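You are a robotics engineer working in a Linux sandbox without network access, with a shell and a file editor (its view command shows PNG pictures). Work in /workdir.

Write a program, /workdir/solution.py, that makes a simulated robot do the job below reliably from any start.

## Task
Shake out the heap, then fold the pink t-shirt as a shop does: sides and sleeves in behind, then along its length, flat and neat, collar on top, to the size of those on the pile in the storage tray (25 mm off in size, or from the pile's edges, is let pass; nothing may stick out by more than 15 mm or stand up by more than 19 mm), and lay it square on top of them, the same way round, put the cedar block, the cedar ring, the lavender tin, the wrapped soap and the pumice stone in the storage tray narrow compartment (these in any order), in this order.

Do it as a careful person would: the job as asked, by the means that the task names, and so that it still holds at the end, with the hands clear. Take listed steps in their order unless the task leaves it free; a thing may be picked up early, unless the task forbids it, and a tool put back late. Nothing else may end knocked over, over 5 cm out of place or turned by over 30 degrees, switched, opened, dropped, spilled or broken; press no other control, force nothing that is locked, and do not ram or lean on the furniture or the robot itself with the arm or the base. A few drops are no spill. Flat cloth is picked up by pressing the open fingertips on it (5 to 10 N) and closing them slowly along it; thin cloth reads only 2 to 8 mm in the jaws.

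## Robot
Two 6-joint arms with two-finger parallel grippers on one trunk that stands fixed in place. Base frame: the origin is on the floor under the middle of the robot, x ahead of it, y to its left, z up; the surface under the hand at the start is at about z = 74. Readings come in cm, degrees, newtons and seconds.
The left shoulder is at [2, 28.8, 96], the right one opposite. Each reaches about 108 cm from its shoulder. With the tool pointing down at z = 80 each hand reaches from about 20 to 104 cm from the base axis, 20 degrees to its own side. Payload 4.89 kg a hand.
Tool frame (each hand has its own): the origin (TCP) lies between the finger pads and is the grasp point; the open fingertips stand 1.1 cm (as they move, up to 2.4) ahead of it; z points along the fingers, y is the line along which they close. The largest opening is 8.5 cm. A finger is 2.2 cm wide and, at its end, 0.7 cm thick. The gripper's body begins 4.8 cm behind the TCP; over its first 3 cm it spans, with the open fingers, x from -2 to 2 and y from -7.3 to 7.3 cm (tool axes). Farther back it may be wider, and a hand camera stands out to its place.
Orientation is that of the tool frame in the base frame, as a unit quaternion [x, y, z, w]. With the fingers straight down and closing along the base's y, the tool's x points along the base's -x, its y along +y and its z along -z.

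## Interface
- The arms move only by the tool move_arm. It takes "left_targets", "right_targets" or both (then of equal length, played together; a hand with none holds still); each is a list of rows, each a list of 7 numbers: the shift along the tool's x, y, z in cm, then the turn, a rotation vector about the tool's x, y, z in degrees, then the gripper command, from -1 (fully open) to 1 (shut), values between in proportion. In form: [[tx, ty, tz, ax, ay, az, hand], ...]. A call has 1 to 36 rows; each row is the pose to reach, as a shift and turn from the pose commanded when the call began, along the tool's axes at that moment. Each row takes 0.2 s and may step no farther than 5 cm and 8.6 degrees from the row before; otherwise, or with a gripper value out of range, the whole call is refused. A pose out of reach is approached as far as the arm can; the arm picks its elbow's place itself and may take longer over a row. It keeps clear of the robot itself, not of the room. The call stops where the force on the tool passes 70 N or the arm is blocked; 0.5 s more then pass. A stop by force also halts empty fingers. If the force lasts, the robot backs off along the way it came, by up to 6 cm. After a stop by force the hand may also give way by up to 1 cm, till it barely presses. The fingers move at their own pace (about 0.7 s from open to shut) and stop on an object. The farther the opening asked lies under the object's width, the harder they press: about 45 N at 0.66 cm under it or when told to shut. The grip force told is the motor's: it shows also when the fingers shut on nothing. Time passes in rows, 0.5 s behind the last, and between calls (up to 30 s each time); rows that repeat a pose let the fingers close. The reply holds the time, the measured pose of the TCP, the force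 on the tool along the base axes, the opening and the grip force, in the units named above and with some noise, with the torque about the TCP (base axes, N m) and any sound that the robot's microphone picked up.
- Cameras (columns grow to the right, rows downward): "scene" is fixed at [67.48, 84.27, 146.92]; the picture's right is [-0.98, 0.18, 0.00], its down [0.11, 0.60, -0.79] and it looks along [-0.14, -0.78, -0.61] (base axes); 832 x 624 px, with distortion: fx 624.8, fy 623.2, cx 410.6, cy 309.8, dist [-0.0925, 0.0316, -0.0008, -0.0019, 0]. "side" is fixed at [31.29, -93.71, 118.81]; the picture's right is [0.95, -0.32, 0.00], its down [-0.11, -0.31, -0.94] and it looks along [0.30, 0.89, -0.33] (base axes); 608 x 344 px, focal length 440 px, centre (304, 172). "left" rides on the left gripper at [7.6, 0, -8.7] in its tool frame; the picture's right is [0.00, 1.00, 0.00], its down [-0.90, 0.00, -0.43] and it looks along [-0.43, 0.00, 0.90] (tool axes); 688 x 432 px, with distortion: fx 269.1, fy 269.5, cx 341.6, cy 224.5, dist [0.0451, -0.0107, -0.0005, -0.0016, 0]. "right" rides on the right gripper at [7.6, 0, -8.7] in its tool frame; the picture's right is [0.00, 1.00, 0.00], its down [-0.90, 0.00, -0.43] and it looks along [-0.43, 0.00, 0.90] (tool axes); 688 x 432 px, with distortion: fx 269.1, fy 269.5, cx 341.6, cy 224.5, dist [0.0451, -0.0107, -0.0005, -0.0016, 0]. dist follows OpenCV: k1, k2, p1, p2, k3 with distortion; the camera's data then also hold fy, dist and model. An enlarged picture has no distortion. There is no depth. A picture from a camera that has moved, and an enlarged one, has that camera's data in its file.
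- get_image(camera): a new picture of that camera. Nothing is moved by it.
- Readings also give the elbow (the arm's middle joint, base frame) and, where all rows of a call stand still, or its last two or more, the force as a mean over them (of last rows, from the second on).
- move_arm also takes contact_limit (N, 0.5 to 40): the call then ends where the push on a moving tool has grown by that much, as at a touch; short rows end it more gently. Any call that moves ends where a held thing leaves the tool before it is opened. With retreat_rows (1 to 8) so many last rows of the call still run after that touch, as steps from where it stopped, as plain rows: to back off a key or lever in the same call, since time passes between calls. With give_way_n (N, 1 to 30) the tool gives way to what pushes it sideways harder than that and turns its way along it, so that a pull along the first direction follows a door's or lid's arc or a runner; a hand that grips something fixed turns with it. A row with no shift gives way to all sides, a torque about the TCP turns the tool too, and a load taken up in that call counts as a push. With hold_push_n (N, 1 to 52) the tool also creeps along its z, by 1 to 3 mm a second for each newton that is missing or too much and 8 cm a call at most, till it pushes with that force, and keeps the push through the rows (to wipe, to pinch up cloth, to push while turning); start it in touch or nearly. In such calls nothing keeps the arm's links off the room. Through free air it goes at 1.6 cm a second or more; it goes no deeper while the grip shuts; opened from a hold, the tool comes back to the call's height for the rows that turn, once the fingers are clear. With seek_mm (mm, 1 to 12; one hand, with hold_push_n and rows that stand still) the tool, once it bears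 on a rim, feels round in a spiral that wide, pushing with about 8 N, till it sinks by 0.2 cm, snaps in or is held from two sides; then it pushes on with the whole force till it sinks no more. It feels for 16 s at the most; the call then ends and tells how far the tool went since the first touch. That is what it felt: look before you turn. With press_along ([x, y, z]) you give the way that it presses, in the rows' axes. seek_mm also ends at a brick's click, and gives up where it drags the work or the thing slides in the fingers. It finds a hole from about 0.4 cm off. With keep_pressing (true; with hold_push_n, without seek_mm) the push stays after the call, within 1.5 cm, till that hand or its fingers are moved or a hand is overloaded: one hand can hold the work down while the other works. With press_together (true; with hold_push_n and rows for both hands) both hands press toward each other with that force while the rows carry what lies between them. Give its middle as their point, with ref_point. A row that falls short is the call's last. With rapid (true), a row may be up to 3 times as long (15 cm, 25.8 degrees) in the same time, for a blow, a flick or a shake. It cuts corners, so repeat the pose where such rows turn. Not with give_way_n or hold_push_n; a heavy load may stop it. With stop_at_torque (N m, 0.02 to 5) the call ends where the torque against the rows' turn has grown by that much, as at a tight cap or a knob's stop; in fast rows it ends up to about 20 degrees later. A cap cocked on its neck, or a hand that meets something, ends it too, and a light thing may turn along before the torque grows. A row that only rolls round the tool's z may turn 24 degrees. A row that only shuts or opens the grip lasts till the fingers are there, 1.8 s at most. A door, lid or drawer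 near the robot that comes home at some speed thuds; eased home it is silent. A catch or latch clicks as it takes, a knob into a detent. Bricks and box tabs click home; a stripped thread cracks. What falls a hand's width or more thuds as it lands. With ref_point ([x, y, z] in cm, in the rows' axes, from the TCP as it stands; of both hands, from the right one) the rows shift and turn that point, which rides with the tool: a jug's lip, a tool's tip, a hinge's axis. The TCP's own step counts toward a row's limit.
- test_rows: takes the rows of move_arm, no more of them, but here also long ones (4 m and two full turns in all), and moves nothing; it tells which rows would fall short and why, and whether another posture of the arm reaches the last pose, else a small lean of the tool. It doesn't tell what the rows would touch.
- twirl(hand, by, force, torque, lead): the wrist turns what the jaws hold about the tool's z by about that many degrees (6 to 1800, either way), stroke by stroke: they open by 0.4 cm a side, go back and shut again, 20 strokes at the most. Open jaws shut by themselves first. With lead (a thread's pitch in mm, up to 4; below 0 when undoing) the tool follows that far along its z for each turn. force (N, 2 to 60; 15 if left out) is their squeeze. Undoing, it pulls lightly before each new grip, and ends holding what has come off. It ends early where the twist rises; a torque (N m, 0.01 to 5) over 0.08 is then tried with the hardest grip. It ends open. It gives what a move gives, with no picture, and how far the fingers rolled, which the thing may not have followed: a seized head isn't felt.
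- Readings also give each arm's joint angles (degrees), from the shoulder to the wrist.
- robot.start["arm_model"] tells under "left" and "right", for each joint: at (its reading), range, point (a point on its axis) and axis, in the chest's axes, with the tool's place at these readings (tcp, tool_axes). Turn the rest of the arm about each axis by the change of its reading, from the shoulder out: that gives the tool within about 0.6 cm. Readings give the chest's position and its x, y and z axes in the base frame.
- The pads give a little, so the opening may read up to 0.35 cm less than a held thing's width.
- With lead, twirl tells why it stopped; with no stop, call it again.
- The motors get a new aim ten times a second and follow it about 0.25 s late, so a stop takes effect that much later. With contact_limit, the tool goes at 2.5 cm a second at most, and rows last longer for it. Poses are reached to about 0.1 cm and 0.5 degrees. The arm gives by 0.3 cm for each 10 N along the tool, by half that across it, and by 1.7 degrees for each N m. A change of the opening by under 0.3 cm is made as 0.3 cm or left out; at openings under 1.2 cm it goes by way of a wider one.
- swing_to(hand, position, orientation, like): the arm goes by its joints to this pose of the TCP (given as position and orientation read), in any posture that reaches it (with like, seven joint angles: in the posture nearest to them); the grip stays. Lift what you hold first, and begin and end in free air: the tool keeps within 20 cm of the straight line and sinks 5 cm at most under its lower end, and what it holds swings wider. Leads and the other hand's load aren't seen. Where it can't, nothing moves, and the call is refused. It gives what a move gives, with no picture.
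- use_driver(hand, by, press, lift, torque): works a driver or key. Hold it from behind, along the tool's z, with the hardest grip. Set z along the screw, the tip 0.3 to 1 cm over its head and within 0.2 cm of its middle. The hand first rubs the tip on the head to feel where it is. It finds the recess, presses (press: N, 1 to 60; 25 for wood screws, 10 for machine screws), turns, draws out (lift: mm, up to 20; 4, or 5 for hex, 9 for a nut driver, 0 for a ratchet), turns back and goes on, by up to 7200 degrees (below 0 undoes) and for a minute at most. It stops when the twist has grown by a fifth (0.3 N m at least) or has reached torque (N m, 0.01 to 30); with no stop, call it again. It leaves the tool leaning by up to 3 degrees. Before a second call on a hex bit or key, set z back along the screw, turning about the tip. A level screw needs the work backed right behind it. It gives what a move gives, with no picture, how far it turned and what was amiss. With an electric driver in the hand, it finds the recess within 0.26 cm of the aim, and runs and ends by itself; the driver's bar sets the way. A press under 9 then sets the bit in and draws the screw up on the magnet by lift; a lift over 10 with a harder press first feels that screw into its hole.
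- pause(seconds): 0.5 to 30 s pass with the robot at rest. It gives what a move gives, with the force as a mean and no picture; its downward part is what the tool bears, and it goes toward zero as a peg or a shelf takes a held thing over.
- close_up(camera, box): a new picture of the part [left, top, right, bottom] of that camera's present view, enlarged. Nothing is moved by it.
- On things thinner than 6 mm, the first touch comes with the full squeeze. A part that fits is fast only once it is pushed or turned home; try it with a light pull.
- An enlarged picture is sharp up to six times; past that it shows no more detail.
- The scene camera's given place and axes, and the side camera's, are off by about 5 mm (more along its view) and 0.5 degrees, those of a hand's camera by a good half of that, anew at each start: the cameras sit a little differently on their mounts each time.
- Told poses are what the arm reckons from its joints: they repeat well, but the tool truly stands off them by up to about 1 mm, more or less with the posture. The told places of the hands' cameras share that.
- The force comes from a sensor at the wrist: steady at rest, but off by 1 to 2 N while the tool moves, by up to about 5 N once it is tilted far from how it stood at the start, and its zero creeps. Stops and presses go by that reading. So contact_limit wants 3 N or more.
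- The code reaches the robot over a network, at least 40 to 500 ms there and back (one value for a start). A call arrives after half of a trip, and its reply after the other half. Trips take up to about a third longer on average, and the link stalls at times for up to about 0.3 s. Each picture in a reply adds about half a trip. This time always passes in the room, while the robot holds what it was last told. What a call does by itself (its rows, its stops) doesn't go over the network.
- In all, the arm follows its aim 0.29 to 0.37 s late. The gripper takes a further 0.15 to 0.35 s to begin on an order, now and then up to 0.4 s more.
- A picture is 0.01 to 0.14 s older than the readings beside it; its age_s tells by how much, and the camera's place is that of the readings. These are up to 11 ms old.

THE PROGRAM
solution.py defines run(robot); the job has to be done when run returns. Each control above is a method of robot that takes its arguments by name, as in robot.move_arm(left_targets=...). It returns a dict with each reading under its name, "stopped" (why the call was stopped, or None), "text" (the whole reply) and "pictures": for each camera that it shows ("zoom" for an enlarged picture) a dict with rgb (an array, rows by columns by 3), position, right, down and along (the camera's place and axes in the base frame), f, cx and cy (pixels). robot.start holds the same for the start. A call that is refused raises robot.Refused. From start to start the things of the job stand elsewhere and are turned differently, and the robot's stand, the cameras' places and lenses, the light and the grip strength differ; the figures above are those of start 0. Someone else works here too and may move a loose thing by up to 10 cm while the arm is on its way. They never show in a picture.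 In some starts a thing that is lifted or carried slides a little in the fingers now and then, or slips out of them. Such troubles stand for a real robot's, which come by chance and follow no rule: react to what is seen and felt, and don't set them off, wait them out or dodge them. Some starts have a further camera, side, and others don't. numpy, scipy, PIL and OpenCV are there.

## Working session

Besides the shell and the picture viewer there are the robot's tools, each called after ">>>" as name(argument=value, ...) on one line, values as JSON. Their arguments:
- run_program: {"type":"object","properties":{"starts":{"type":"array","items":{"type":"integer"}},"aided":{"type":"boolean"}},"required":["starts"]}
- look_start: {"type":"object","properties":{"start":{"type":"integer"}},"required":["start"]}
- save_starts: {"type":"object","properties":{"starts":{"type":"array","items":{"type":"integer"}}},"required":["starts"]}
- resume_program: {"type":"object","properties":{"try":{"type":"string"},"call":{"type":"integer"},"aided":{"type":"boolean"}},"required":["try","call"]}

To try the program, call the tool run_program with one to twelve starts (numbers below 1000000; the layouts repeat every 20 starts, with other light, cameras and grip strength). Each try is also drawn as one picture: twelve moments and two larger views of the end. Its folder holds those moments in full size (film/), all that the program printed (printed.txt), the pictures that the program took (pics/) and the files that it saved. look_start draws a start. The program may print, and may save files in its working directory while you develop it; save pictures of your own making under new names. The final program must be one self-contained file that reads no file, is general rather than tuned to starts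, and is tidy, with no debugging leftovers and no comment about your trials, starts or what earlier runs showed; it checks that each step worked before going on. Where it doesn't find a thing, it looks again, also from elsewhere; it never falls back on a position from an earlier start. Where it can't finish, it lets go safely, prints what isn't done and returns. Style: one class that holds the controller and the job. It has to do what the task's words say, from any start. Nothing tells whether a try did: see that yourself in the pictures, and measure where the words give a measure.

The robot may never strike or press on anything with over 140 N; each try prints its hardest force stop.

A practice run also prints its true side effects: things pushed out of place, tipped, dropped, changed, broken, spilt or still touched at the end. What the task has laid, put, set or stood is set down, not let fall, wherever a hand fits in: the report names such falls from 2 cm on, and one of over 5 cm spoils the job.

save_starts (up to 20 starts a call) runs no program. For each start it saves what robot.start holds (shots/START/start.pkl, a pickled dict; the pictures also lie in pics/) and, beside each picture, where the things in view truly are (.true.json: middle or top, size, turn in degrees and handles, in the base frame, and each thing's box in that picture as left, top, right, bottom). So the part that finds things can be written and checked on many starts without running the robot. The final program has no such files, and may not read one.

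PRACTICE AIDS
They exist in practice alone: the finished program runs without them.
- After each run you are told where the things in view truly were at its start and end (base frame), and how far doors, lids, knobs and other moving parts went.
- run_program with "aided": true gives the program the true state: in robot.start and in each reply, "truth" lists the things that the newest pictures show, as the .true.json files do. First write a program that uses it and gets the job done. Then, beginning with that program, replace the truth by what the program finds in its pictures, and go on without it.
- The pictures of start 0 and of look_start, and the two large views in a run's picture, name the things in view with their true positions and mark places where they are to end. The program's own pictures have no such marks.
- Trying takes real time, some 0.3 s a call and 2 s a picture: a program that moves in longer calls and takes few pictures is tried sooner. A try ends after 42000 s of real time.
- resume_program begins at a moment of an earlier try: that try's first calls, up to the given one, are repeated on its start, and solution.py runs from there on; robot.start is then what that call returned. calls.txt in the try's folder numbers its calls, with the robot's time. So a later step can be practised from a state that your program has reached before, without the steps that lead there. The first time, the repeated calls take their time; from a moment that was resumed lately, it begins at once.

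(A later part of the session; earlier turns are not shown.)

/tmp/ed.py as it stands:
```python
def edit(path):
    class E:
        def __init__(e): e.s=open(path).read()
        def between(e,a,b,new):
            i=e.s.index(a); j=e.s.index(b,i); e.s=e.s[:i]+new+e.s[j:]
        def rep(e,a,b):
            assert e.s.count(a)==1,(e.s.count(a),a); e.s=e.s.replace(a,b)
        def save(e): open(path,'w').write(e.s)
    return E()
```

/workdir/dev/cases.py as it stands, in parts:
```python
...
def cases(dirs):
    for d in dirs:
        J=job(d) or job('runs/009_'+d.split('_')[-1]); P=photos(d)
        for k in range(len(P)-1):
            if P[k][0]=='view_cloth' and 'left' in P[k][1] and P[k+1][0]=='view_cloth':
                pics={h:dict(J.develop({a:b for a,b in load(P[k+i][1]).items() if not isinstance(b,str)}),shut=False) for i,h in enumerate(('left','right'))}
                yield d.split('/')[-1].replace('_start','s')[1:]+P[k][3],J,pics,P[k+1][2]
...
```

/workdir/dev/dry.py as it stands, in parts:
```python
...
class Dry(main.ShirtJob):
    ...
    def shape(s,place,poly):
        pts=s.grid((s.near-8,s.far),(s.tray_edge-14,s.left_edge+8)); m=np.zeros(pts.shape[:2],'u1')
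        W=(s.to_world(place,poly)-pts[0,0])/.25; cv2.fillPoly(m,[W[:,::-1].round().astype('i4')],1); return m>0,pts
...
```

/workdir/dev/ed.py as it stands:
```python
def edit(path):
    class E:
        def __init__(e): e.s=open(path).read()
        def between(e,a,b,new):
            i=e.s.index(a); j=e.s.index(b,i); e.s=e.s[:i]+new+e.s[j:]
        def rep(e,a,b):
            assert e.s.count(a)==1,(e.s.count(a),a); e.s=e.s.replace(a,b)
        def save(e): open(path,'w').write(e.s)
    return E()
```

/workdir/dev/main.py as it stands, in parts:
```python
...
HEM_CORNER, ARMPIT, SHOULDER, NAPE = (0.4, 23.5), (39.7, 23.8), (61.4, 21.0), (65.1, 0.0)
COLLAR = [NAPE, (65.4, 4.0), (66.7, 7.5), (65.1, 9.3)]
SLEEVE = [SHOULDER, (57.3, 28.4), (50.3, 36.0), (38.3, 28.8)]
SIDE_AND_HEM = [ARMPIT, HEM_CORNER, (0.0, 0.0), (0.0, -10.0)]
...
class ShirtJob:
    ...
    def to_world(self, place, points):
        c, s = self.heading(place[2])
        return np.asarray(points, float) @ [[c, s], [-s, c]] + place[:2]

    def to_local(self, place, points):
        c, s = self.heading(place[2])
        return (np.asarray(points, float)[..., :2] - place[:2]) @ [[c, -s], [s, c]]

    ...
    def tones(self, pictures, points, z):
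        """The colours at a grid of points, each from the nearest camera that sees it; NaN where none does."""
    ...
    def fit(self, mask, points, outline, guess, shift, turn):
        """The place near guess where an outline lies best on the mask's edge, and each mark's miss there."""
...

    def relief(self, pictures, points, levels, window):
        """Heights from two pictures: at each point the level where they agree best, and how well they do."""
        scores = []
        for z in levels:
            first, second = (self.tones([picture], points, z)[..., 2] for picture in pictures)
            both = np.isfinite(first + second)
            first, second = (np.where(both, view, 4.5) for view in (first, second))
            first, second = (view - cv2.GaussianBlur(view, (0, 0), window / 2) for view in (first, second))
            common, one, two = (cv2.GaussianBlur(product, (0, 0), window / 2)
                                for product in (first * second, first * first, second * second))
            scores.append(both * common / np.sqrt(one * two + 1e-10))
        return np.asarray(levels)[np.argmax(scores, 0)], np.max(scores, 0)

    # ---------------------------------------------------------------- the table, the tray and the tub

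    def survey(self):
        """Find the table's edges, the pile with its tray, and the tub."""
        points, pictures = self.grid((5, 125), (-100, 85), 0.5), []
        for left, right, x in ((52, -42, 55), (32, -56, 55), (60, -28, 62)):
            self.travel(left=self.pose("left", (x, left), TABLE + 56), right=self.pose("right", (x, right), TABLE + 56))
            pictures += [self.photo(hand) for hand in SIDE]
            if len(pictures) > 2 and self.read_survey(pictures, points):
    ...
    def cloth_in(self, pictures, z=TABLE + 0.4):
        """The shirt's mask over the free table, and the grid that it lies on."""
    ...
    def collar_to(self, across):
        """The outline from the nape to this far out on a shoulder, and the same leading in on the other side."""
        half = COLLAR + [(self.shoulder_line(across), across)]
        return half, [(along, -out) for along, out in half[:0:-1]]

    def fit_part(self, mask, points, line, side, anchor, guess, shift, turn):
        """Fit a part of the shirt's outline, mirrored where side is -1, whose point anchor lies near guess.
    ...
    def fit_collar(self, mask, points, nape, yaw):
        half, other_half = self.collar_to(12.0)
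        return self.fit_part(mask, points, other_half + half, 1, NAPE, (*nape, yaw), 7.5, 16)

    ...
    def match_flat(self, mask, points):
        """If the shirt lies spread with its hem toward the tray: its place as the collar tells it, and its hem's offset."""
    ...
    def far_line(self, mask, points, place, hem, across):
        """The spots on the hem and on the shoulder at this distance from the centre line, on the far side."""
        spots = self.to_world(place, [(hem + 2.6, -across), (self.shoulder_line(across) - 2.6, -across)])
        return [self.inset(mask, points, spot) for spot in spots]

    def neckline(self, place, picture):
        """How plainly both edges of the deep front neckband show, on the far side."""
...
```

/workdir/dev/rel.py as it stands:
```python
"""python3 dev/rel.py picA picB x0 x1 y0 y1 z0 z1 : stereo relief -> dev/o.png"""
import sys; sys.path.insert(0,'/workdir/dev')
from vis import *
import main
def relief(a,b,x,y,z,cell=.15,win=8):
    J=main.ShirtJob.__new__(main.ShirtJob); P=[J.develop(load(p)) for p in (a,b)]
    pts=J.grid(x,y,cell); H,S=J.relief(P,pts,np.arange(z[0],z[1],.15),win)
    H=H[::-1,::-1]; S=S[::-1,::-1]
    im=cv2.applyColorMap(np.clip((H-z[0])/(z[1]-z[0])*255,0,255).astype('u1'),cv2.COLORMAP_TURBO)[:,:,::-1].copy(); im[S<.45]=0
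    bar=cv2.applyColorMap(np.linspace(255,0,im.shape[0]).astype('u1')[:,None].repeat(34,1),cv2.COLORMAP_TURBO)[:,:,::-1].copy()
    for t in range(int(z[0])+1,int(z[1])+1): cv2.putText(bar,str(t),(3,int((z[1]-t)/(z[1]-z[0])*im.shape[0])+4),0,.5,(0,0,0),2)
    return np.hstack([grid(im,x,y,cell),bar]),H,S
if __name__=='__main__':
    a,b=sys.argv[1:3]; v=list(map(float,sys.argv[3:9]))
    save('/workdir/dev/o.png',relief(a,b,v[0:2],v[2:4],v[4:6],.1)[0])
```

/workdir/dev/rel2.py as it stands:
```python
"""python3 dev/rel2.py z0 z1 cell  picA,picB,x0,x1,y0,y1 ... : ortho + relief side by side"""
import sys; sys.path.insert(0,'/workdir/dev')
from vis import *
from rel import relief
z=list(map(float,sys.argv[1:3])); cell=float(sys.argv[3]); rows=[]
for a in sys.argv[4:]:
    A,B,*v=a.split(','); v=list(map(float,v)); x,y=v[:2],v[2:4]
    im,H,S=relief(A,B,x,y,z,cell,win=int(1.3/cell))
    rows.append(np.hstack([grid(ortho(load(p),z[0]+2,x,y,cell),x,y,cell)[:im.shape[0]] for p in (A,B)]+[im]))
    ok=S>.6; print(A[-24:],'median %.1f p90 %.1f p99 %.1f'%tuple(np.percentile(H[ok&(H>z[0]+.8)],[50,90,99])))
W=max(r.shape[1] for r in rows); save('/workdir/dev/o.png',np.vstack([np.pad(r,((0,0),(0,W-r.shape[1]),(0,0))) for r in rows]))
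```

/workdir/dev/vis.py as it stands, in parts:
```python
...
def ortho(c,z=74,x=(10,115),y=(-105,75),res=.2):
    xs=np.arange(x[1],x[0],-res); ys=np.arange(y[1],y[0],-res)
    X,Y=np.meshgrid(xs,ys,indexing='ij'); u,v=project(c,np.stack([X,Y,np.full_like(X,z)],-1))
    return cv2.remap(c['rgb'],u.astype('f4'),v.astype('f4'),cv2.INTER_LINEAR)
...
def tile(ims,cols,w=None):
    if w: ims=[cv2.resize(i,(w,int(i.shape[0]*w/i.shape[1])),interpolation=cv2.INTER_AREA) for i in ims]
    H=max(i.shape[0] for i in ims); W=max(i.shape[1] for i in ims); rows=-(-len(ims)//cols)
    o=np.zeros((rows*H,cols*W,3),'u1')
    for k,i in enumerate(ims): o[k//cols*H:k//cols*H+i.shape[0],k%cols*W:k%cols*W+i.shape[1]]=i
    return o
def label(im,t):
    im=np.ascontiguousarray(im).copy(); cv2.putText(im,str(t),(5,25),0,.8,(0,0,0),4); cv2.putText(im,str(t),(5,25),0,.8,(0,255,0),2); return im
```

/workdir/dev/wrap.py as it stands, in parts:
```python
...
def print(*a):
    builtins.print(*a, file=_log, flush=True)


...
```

```bash
cd /workdir; cat > dev/t5.py <<'E'
from cases import *
import time
from main import *
for name,J,pics,T in cases(sys.argv[1:] or sorted(glob.glob('runs/009_*')+glob.glob('runs/014_*')+glob.glob('runs/015_*'))):
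    mask,points=J.cloth_in(pics.values())
    if mask is None or mask.sum()/16<1400 or T is None: continue
    cloth, line = points[mask], J.collar_to(18.0)[1] + COLLAR + SLEEVE
    fits = [(*J.fit_part(mask, points, line, side, SHOULDER,(np.percentile(cloth[:, 0], 1), cloth[:, 1].mean(), 135.0 * side), 18, 28),side) for side in (1, -1)]
    place, miss, side = min(fits, key=lambda fit: fit[1])
    p2,m2=J.fit_collar(mask, points, J.to_world(place, NAPE), place[2])
    loc=J.to_local(p2,cloth); top=loc[loc[:,0]>45]; ap=top[np.argmin(top[:,1])] if len(top) else 0
    print(name.ljust(10),mask.sum()//16,'miss %.2f side %d collar %.2f'%(miss,side,m2),'nape err',(J.to_world(p2,NAPE)-T[4][:2]).round(1),'moved',(J.to_world(p2,NAPE)-J.to_world(place,NAPE)).round(1),'yaw %.0f %.0f'%(place[2],p2[2]),'apex',np.round(ap,1))
E
python3 dev/t5.py
```

```text
09s0#44    1484 miss 0.59 side -1 collar 0.35 nape err [  7.4 -28.6] moved [-0. -0.] yaw -121 -124 apex [ 54.7 -35.5]
09s0#54    2333 miss 1.25 side -1 collar 0.38 nape err [-28.7 -33.4] moved [-3.2 -6.7] yaw -165 -180 apex [ 64.4 -51.8]
09s0#65    2328 miss 1.27 side -1 collar 0.37 nape err [-28.7 -33.2] moved [-3.3 -6.3] yaw -164 -180 apex [ 64.7 -51.4]
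09s0#76    2330 miss 1.26 side -1 collar 0.36 nape err [-28.7 -33.2] moved [-3.2 -6.4] yaw -164 -180 apex [ 62.9 -51.6]
09s2#44    2025 miss 0.49 side -1 collar 0.10 nape err [ 0.1 -0.2] moved [ 1.2 -1. ] yaw -125 -123 apex [ 49.1 -37. ]
09s2#54    3122 miss 1.27 side -1 collar 0.33 nape err [-21.2  32. ] moved [0.2 1.4] yaw -166 -175 apex [ 64.1 -35. ]
09s2#64    3186 miss 1.36 side -1 collar 0.43 nape err [-32.5  29.2] moved [-4.5  8.9] yaw -152 -171 apex [ 63.7 -28.6]
09s2#74    3265 miss 1.32 side -1 collar 0.47 nape err [-26.1  32.8] moved [-4.4  8.6] yaw -153 -171 apex [ 61.1 -28.9]
09s2#84    3045 miss 1.30 side -1 collar 0.48 nape err [-29.4  32.7] moved [-5.7 10.4] yaw -150 -178 apex [ 46.6 -28. ]
09s2#94    3336 miss 1.04 side -1 collar 0.49 nape err [-27.7  33.4] moved [-1.5  5.9] yaw -162 -171 apex [ 54.4 -29. ]
09s2#104   2982 miss 1.35 side -1 collar 0.52 nape err [-27.3  25.7] moved [-3.1 -0.8] yaw -160 -181 apex [ 58.2 -38.7]
09s2#115   3168 miss 1.38 side -1 collar 0.43 nape err [-21.9  30.9] moved [-3.5  4.7] yaw -156 -179 apex [ 47.1 -33.9]
09s7#44    1825 miss 0.76 side -1 collar 0.43 nape err [-2.2  1.5] moved [-2.4  0.9] yaw -128 -136 apex [ 45.1 -37.7]
09s7#54    2964 miss 1.43 side -1 collar 0.43 nape err [-18.9  33.8] moved [-4.7  6.3] yaw -152 -178 apex [ 63.7 -32.6]
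09s7#65    2963 miss 1.42 side -1 collar 0.43 nape err [-18.9  37.5] moved [-4.4  9.9] yaw -153 -178 apex [ 63.9 -28.9]
09s7#76    2962 miss 1.44 side -1 collar 0.44 nape err [-18.9  37.3] moved [-5.3  9.8] yaw -151 -178 apex [ 63.9 -29.1]
14s21#65   1780 miss 0.44 side 1 collar 0.12 nape err [ 0.2 -0.2] moved [-0.1  0.2] yaw 125 119 apex [ 58.6 -25.2]
14s21#78   1646 miss 1.39 side -1 collar 0.34 nape err [-19.  -40.6] moved [-3.1 -4.3] yaw -162 -180 apex [ 53.  -41.6]
14s21#86   1645 miss 1.39 side -1 collar 0.37 nape err [-18.9 -38.7] moved [-3.1 -2.2] yaw -161 -181 apex [ 53.3 -39.7]
14s21#118  1863 miss 0.48 side 1 collar 0.12 nape err [0.4 0.2] moved [1. 1.] yaw 138 132 apex [ 53.7 -34.7]
14s21#131  2907 miss 1.42 side -1 collar 0.40 nape err [-19.3 -45.1] moved [-1.7 -9.2] yaw -162 -180 apex [ 53.4 -46.8]
14s21#145  3010 miss 1.40 side 1 collar 0.41 nape err [-19.5 -23.5] moved [-4.8  4.8] yaw 155 178 apex [ 53.4 -24.8]
14s22#97   1738 miss 0.37 side -1 collar 0.17 nape err [-0.1 -0.4] moved [ 1.7 -1.4] yaw -129 -126 apex [ 49.1 -37.6]
14s22#120  1843 miss 0.97 side -1 collar 0.35 nape err [-10.2 -24.9] moved [-7.2  5.4] yaw -129 -147 apex [ 61.5 -30.2]
14s29#65   1933 miss 1.22 side -1 collar 0.33 nape err [-22.1  19. ] moved [-4.8  7. ] yaw -140 -147 apex [ 57.1 -28. ]
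14s29#97   1845 miss 1.31 side -1 collar 0.26 nape err [-21.8  18.6] moved [-4.1  6.4] yaw -142 -146 apex [ 54.  -27.7]
14s29#129  1813 miss 0.54 side -1 collar 0.21 nape err [ 0.2 -0.3] moved [ 1.4 -0.9] yaw -125 -125 apex [ 51.8 -38. ]
14s35#65   1901 miss 1.11 side 1 collar 0.35 nape err [-19.1 -15.8] moved [-5.  -7.2] yaw 139 148 apex [ 49.4 -35.2]
14s35#73   1901 miss 1.10 side 1 collar 0.36 nape err [-18.9 -15.5] moved [-4.8 -6.9] yaw 139 148 apex [ 49.5 -34.8]
14s35#105  1914 miss 1.02 side 1 collar 0.57 nape err [-12.5  -6.5] moved [1.2 1.3] yaw 137 137 apex [ 55.  -26.2]
14s35#113  1913 miss 1.02 side 1 collar 0.39 nape err [-19.7 -16.4] moved [-4.5 -6.7] yaw 140 148 apex [ 49.3 -36.1]
14s35#145  2010 miss 0.37 side 1 collar 0.12 nape err [0.3 0.9] moved [1.4 2.2] yaw 146 141 apex [ 53.2 -34.5]
14s35#158  2693 miss 1.35 side 1 collar 0.45 nape err [-21. -28.] moved [-4.2 -9.2] yaw 154 173 apex [ 55.  -31.7]
14s36#65   1742 miss 0.35 side 1 collar 0.16 nape err [0.1 0.3] moved [0.4 0.8] yaw 143 140 apex [ 57.  -31.3]
14s36#103  2037 miss 0.31 side 1 collar 0.15 nape err [0.3 0.4] moved [1. 1.] yaw 137 132 apex [ 54.5 -35. ]
14s36#116  2387 miss 1.11 side 1 collar 0.34 nape err [-20.3 -13.1] moved [0.2 6. ] yaw 173 183 apex [ 51.7 -14.6]
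15s41#75   1908 miss 1.01 side 1 collar 0.35 nape err [1.2 0.3] moved [4.1 0.1] yaw 139 116 apex [ 60.4 -33.2]
15s42#75   1982 miss 0.34 side 1 collar 0.22 nape err [-0.3  0.1] moved [1.2 1.4] yaw 138 134 apex [ 51.3 -36.1]
15s42#102  2865 miss 1.33 side 1 collar 0.36 nape err [-11.2 -20.7] moved [-4.   7.5] yaw 158 182 apex [ 46.1 -23.5]
15s42#116  3151 miss 1.31 side 1 collar 0.38 nape err [-19.9 -35.9] moved [-4.  -7.1] yaw 156 178 apex [ 54.1 -38.6]
15s42#128  2761 miss 1.30 side -1 collar 0.40 nape err [-15.4 -28.7] moved [-3.3  8.1] yaw -159 -178 apex [ 56.7 -30.6]
15s42#138  1936 miss 1.29 side -1 collar 0.40 nape err [-15.5 -34.2] moved [-2.8  2.1] yaw -161 -178 apex [ 56.4 -36.4]
15s49#75   1908 miss 0.41 side 1 collar 0.12 nape err [ 0.5 -0.1] moved [1.5 1.6] yaw 130 126 apex [ 55.9 -31.7]
15s49#102  2809 miss 1.25 side 1 collar 0.38 nape err [-11.4 -32.4] moved [-3.4 -4.3] yaw 155 177 apex [ 48.3 -36.2]
15s49#116  3034 miss 1.34 side 1 collar 0.38 nape err [-19.2 -32.4] moved [-3.5 -3.4] yaw 156 179 apex [ 53.4 -34.3]
15s55#75   1940 miss 0.23 side 1 collar 0.08 nape err [-0.2 -0.2] moved [0.7 0.7] yaw 127 126 apex [ 57.2 -26.6]
15s55#102  2557 miss 1.22 side 1 collar 0.65 nape err [-13.7 -15.8] moved [0.1 4.5] yaw 165 183 apex [ 45.3 -15.9]
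15s56#75   2004 miss 0.37 side 1 collar 0.12 nape err [0.3 0.4] moved [1.3 1.9] yaw 144 140 apex [ 52.4 -34.9]
15s56#102  2908 miss 1.35 side -1 collar 0.33 nape err [-13.  -39.2] moved [-3.  -2.2] yaw -159 -178 apex [ 57.9 -39.9]
15s56#114  2795 miss 1.33 side -1 collar 0.37 nape err [-16.4 -35.7] moved [-3.5  1.2] yaw -157 -178 apex [ 54.9 -37.1]
15s56#124  1925 miss 1.29 side -1 collar 0.37 nape err [-16.4 -36.7] moved [-2.7 -0.4] yaw -160 -178 apex [ 54.6 -38.3]
15s59#75   1683 miss 0.28 side 1 collar 0.14 nape err [0.  0.5] moved [2.3 1.6] yaw 127 123 apex [ 57.4 -24.1]
15s59#102  2042 miss 1.23 side -1 collar 0.50 nape err [ -3.3 -46.9] moved [ 5.7 -9.2] yaw -155 -139 apex [ 45.1 -36.2]
```

```bash
cd /workdir; cat > dev/t6.py <<'E'
from cases import *
import time
from main import *
ims=[]
for name,J,pics,T in cases(sys.argv[1:] or sorted(glob.glob('runs/009_*')+glob.glob('runs/01[0-3]_*')[:0]+glob.glob('runs/014_*')+glob.glob('runs/015_*'))):
    mask,points=J.cloth_in(pics.values())
    if mask is None or mask.sum()/16<2300 or T is None: continue
    if T[4][1]<T[0][1]: continue
    cloth, line = points[mask], J.collar_to(13.0)[1] + COLLAR + SLEEVE + SIDE_AND_HEM
    top = cloth[cloth[:, 1] > cloth[:, 1].max() - 3].mean(0)
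    place, miss = J.fit_part(mask, points, line, -1, NAPE, (*top, 90.0), 9, 16)
    p2,m2=J.fit_collar(mask, points, J.to_world(place, NAPE), place[2])
    fl=J.match_flat(mask,points)
    print(name.ljust(10),mask.sum()//16,'miss %.2f collar %.2f'%(miss,m2),'nape err',(J.to_world(place,NAPE)-T[4][:2]).round(1),(J.to_world(p2,NAPE)-T[4][:2]).round(1),'yaw %.0f %.0f'%(place[2],p2[2]),
       'neck %.3f %.3f'%(J.neckline(fl[0],pics['left']) if fl else -1,J.neckline(p2,pics['left'])))
    x=(J.near-4,J.near+66);y=(J.middle-42,J.middle+44);res=.2
    A,B=pics['left'],pics['right']; ia,ib=ortho(A,74.4,x,y,res),ortho(B,74.4,x,y,res); c=ia.shape[1]//2; im=ib.copy(); im[:,:c]=ia[:,:c]
    for pl,ln,col in ((place,line,(0,255,0)),(p2,J.collar_to(12)[1]+J.collar_to(12)[0],(0,0,255))):
        w=J.to_world(pl,np.array(ln)*(1,-1)); cv2.polylines(im,[np.c_[(y[1]-w[:,1])/res,(x[1]-w[:,0])/res].round().astype('i4')],False,col,1)
    if fl:
        for s in J.far_line(mask,points,*fl,14.8): cv2.circle(im,(int((y[1]-s[1])/res),int((x[1]-s[0])/res)),4,(0,0,0),-1)
    ims.append(label(im,name))
save('dev/o.png',tile(ims[-16:],4))
E
python3 dev/t6.py
```

```text
09s0#54    2333 miss 2.16 collar 0.58 nape err [-34.4   9.3] [-18.8  10.6] yaw 102 80 neck -1.000 0.005
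09s0#65    2328 miss 2.16 collar 0.66 nape err [-34.7   9.1] [-21.4  10.6] yaw 103 82 neck -1.000 0.006
09s0#76    2330 miss 2.16 collar 0.57 nape err [-34.7   9.2] [-18.9  10.3] yaw 103 81 neck -1.000 0.018
14s21#131  2907 miss 0.50 collar 0.11 nape err [1.3 0.1] [0.5 0. ] yaw 89 91 neck 0.008 0.009
14s21#145  3010 miss 0.71 collar 0.36 nape err [ 0.8 -0.7] [-2.  -0.2] yaw 90 88 neck 0.071 0.060
14s35#158  2693 miss 1.13 collar 0.08 nape err [1.  0.5] [0.5 0.5] yaw 88 90 neck -1.000 0.011
14s36#116  2387 miss 1.28 collar 0.12 nape err [0.6 0.2] [0.1 0.2] yaw 87 87 neck -1.000 0.009
15s42#102  2865 miss 0.47 collar 0.24 nape err [ 1.1 -0.1] [-0.6  0.3] yaw 98 99 neck 0.007 0.006
15s42#116  3151 miss 0.61 collar 0.24 nape err [1.  0.3] [-0.1  0.5] yaw 91 89 neck 0.090 0.089
15s42#128  2761 miss 0.90 collar 0.16 nape err [-0.2  0.3] [-0.5  0.4] yaw 90 90 neck 0.009 0.005
15s49#102  2809 miss 0.70 collar 0.19 nape err [ 1.3 -0.3] [ 0.2 -0.1] yaw 97 97 neck 0.011 0.010
15s49#116  3034 miss 0.72 collar 0.24 nape err [2. 0.] [ 0.6 -0.2] yaw 87 92 neck 0.069 0.066
15s55#102  2557 miss 1.58 collar 0.24 nape err [ 1.1 -0.3] [ 0.7 -0.2] yaw 98 98 neck -1.000 0.047
15s56#102  2908 miss 1.00 collar 0.25 nape err [ 2.2 -0.1] [0.8 0.4] yaw 95 93 neck -1.000 0.095
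15s56#114  2795 miss 0.80 collar 0.12 nape err [-1.2 -2.3] [-0.4  0.4] yaw 90 90 neck 0.008 0.008
```

View /workdir/dev/o.png

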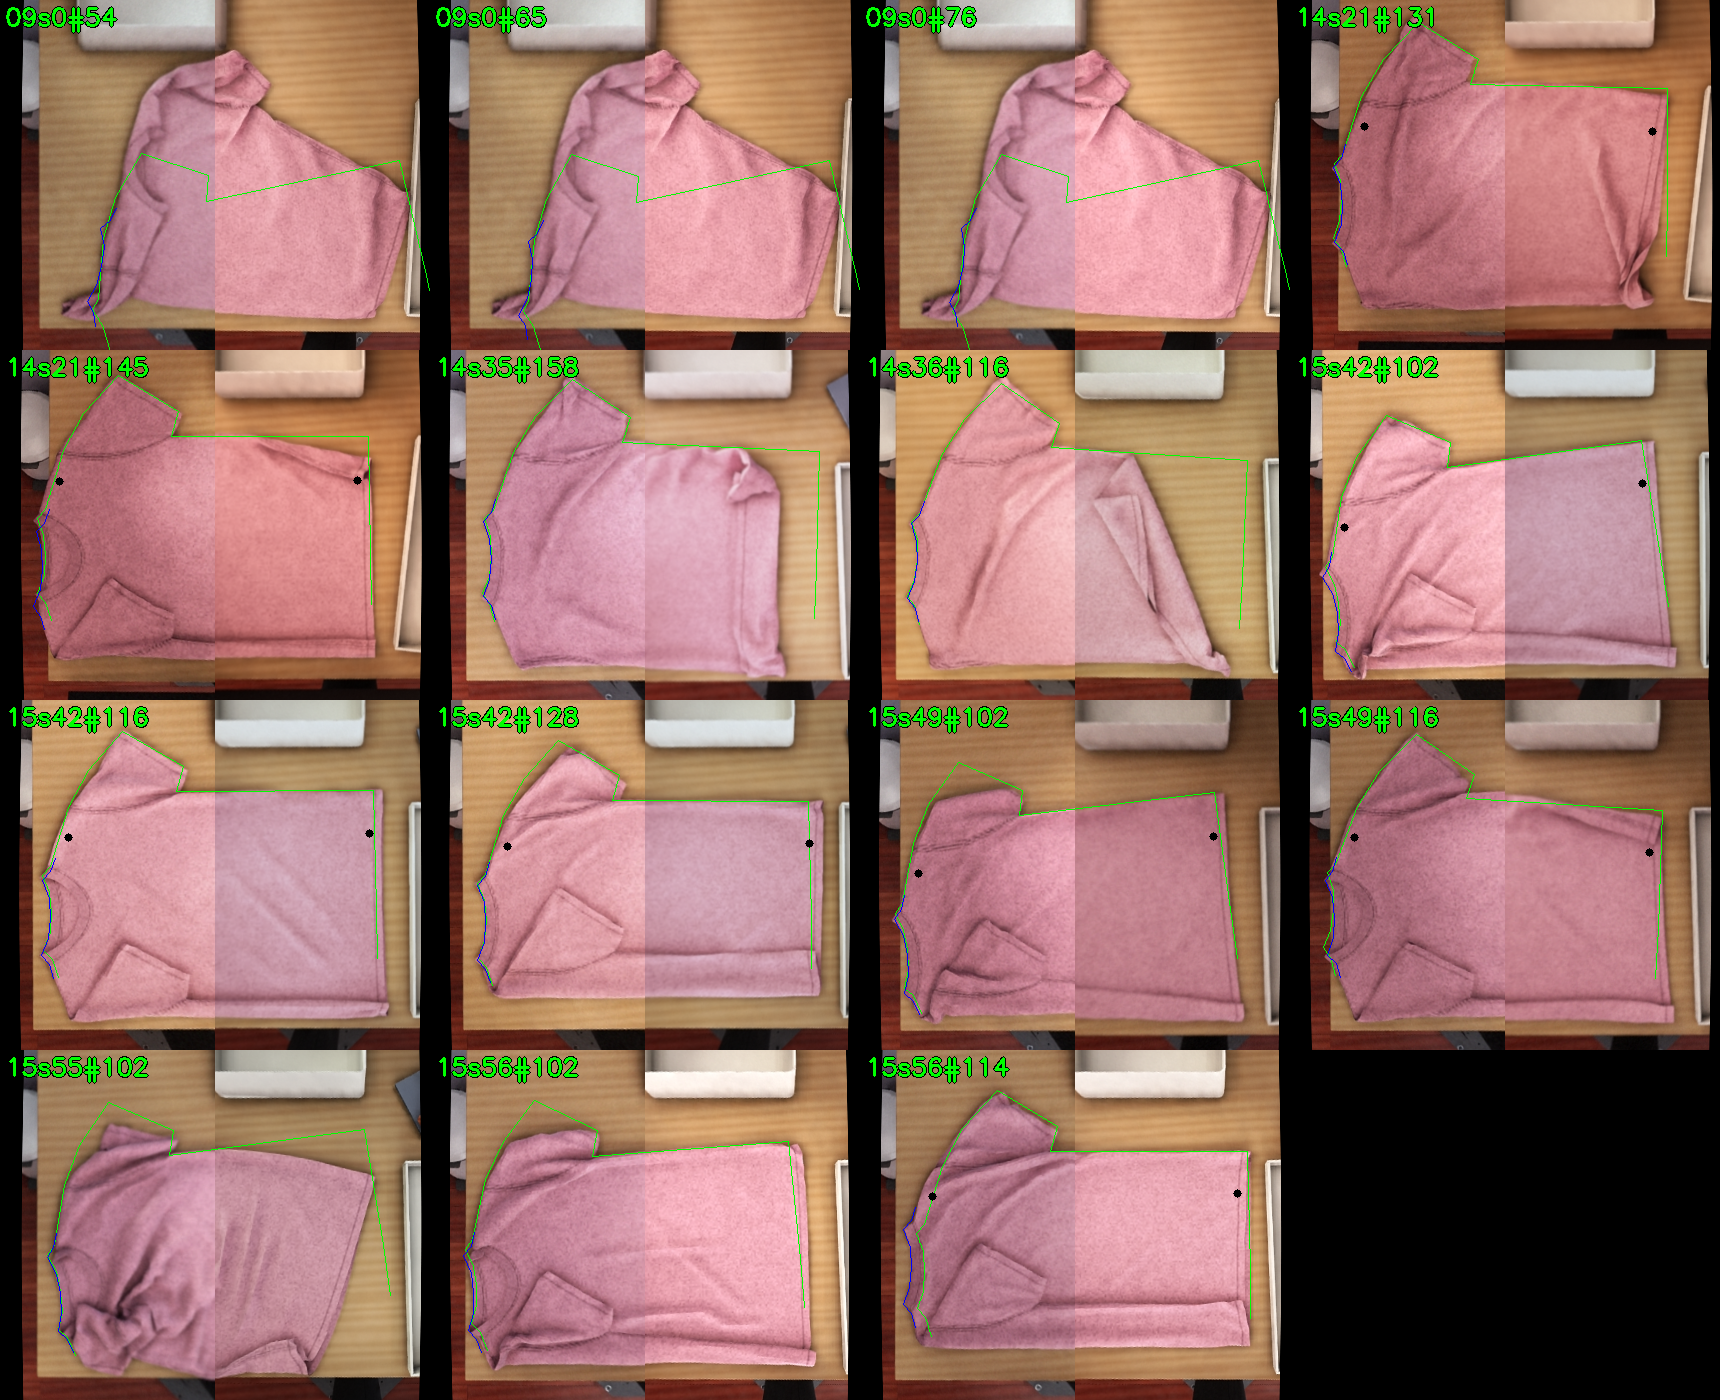

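```bash
cd /workdir; ls runs/013_start7/pics | grep png | tail -12 | tr '\n' ' '; A=runs/015_start42/pics; B=runs/015_start56/pics; python3 dev/rel2.py 77 86 .15 $A/218_zoom.png,$A/221_zoom.png,30,78,-72,-32 $A/217_right.png,$A/220_right.png,30,78,-72,-32 $B/201_zoom.png,$B/204_zoom.png,24,72,-56,-16 $B/200_right.png,$B/203_right.png,24,72,-56,-16
```

```text
131_zoom.png 133_right.png 140_scene.png 141_side.png 143_scene.png 144_side.png 148_right.png 149_zoom.png 151_right.png 152_zoom.png 153_scene.png 154_side.png tart42/pics/218_zoom.png median 81.4 p90 83.6 p99 85.9
art42/pics/217_right.png median 81.2 p90 83.8 p99 85.9
tart56/pics/201_zoom.png median 80.9 p90 84.8 p99 85.9
art56/pics/200_right.png median 80.8 p90 84.4 p99 85.9
```

View /workdir/dev/o.png

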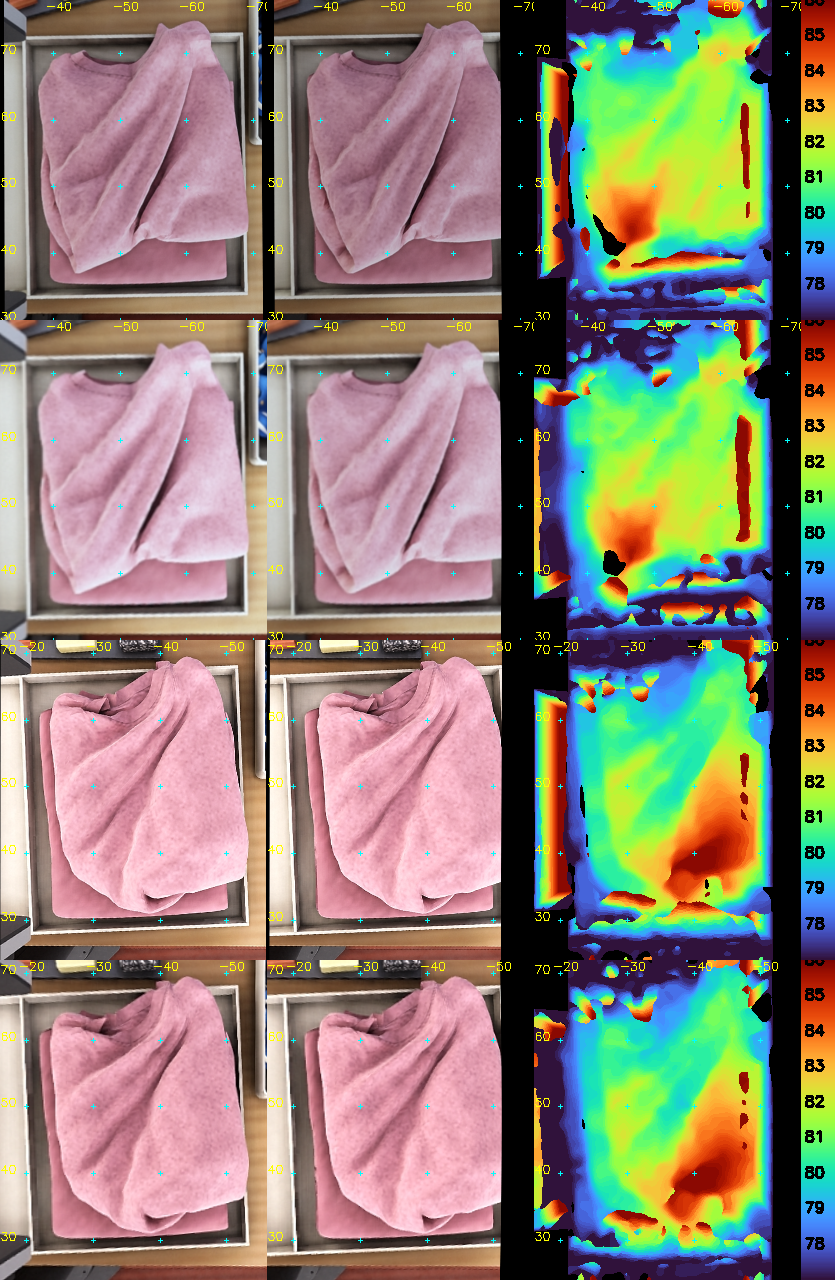

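```bash
cd /workdir; A=runs/015_start42/pics; B=runs/015_start56/pics; C=runs/013_start7/pics; python3 dev/rel2.py 77 86 .13 $C/149_zoom.png,$C/152_zoom.png,24,72,-75,-35 $A/201_left.png,$A/202_right.png,30,78,-72,-32; cp dev/o.png dev/o2.png;  ls $C | grep "zoom.png"; python3 dev/rel2.py 73 82 .13 $C/128_zoom.png,$C/131_zoom.png,22,66,-12,36 $A/175_left.png,$A/176_right.png,28,72,-4,44;  python3 - <<'E'
import cv2,numpy as np
a,b=cv2.imread('/workdir/dev/o2.png'),cv2.imread('/workdir/dev/o.png'); W=max(a.shape[1],b.shape[1])
cv2.imwrite('/workdir/dev/o.png',np.vstack([np.pad(r,((0,0),(0,W-r.shape[1]),(0,0))) for r in (a,b)]))
E
```

```text
start7/pics/149_zoom.png median 80.5 p90 83.9 p99 85.9
tart42/pics/201_left.png median 80.5 p90 85.1 p99 85.9
078_zoom.png
128_zoom.png
131_zoom.png
149_zoom.png
152_zoom.png
start7/pics/128_zoom.png median 76.0 p90 79.9 p99 81.9
tart42/pics/175_left.png median 76.2 p90 79.6 p99 81.9
```

View /workdir/dev/o.png

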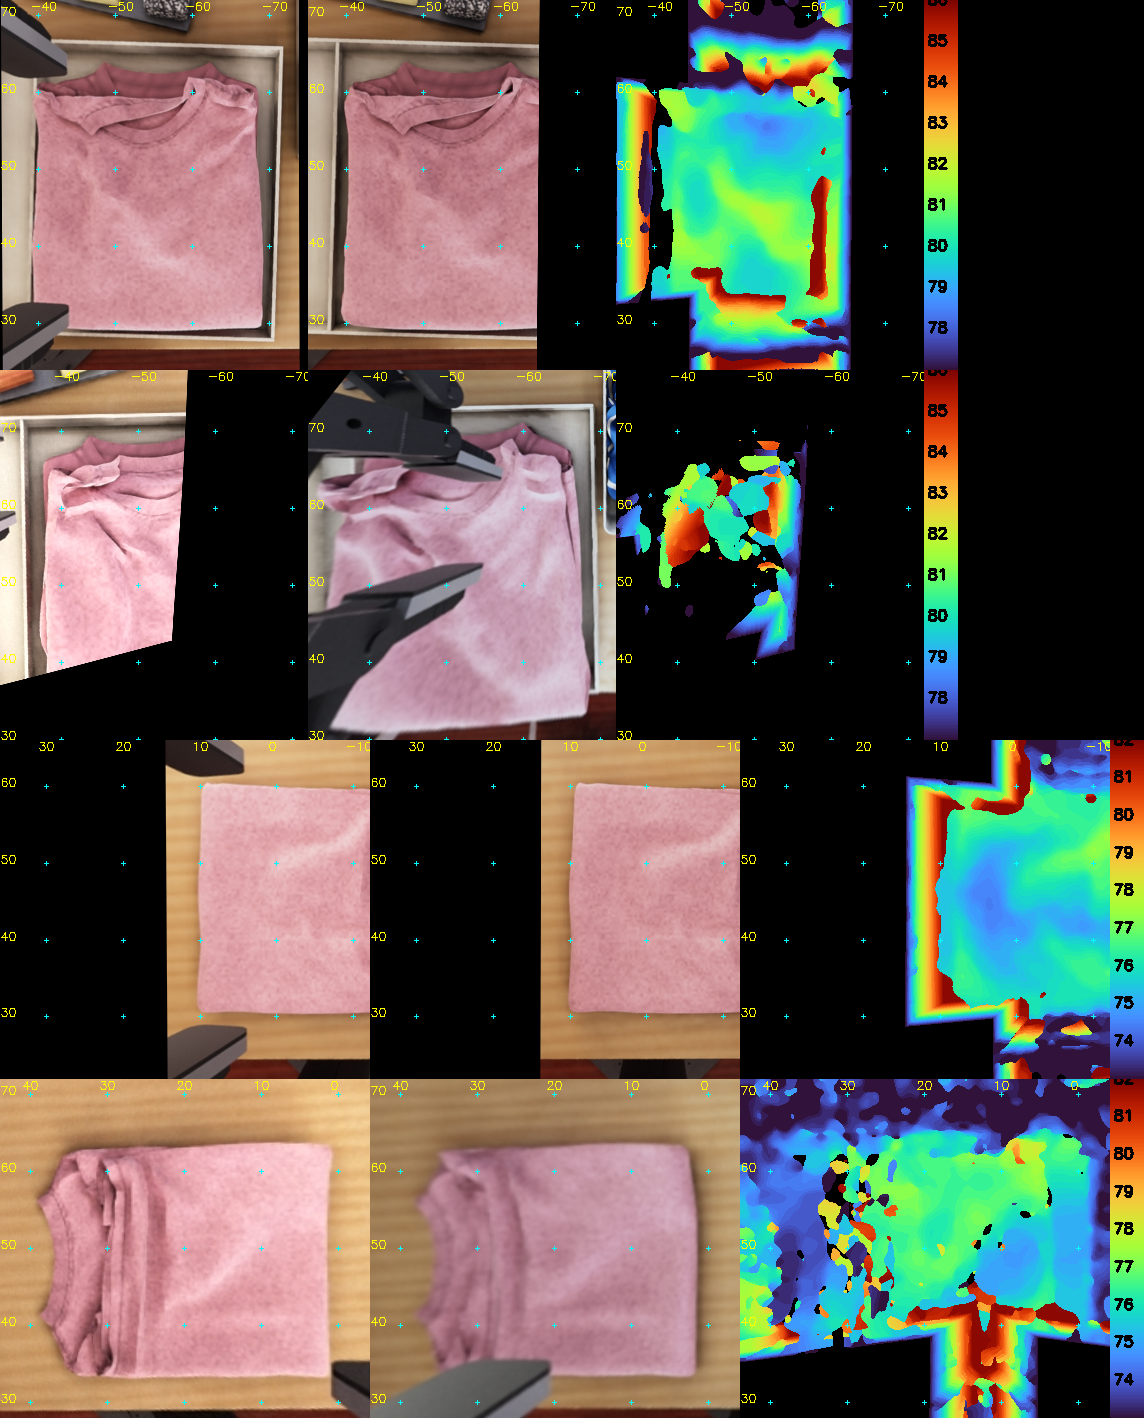

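```bash
cd /workdir; python3 - <<'E'
import sys; sys.path.insert(0,'dev')
from ed import edit
e=edit('dev/main.py')
e.between('    def relief(self','    # ---------------------------------------------------------------- the table','''    def relief(self, pictures, points, levels, window):
        """Heights from two pictures: at each point the level where they agree best, and how well they do."""
        def blur(image):
            return cv2.GaussianBlur(image.astype("f4"), (0, 0), window / 2)

        scores = []
        for z in levels:
            views = [self.tones([picture], points, z)[..., 2] for picture in pictures]
            both = np.isfinite(sum(views))
            seen = blur(both) + 1e-6
            first, second = (np.where(both, view - blur(np.where(both, view, 0)) / seen, 0) for view in views)
            scores.append(seen * blur(first * second) / np.sqrt(blur(first ** 2) * blur(second ** 2) + 1e-10))
        return np.asarray(levels)[np.argmax(scores, 0)], np.max(scores, 0)

''')
e.save()
E
A=runs/015_start42/pics; B=runs/015_start56/pics; C=runs/013_start7/pics; python3 dev/rel2.py 73.5 80 .1 $A/155_left.png,$A/156_right.png,32,68,10,50 $B/139_left.png,$B/140_right.png,28,62,25,66; cp dev/o.png dev/o2.png; python3 dev/rel2.py 77 86 .13 $C/148_right.png,$C/151_right.png,24,72,-75,-35;  python3 - <<'E'
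import cv2,numpy as np
a,b=cv2.imread('/workdir/dev/o2.png'),cv2.imread('/workdir/dev/o.png'); W=max(a.shape[1],b.shape[1])
cv2.imwrite('/workdir/dev/o.png',np.vstack([np.pad(r,((0,0),(0,W-r.shape[1]),(0,0))) for r in (a,b)]))
E
```

```text
tart42/pics/155_left.png median 75.3 p90 77.6 p99 79.7
tart56/pics/139_left.png median 75.3 p90 78.0 p99 80.0
tart7/pics/148_right.png median 80.3 p90 81.8 p99 85.9
```

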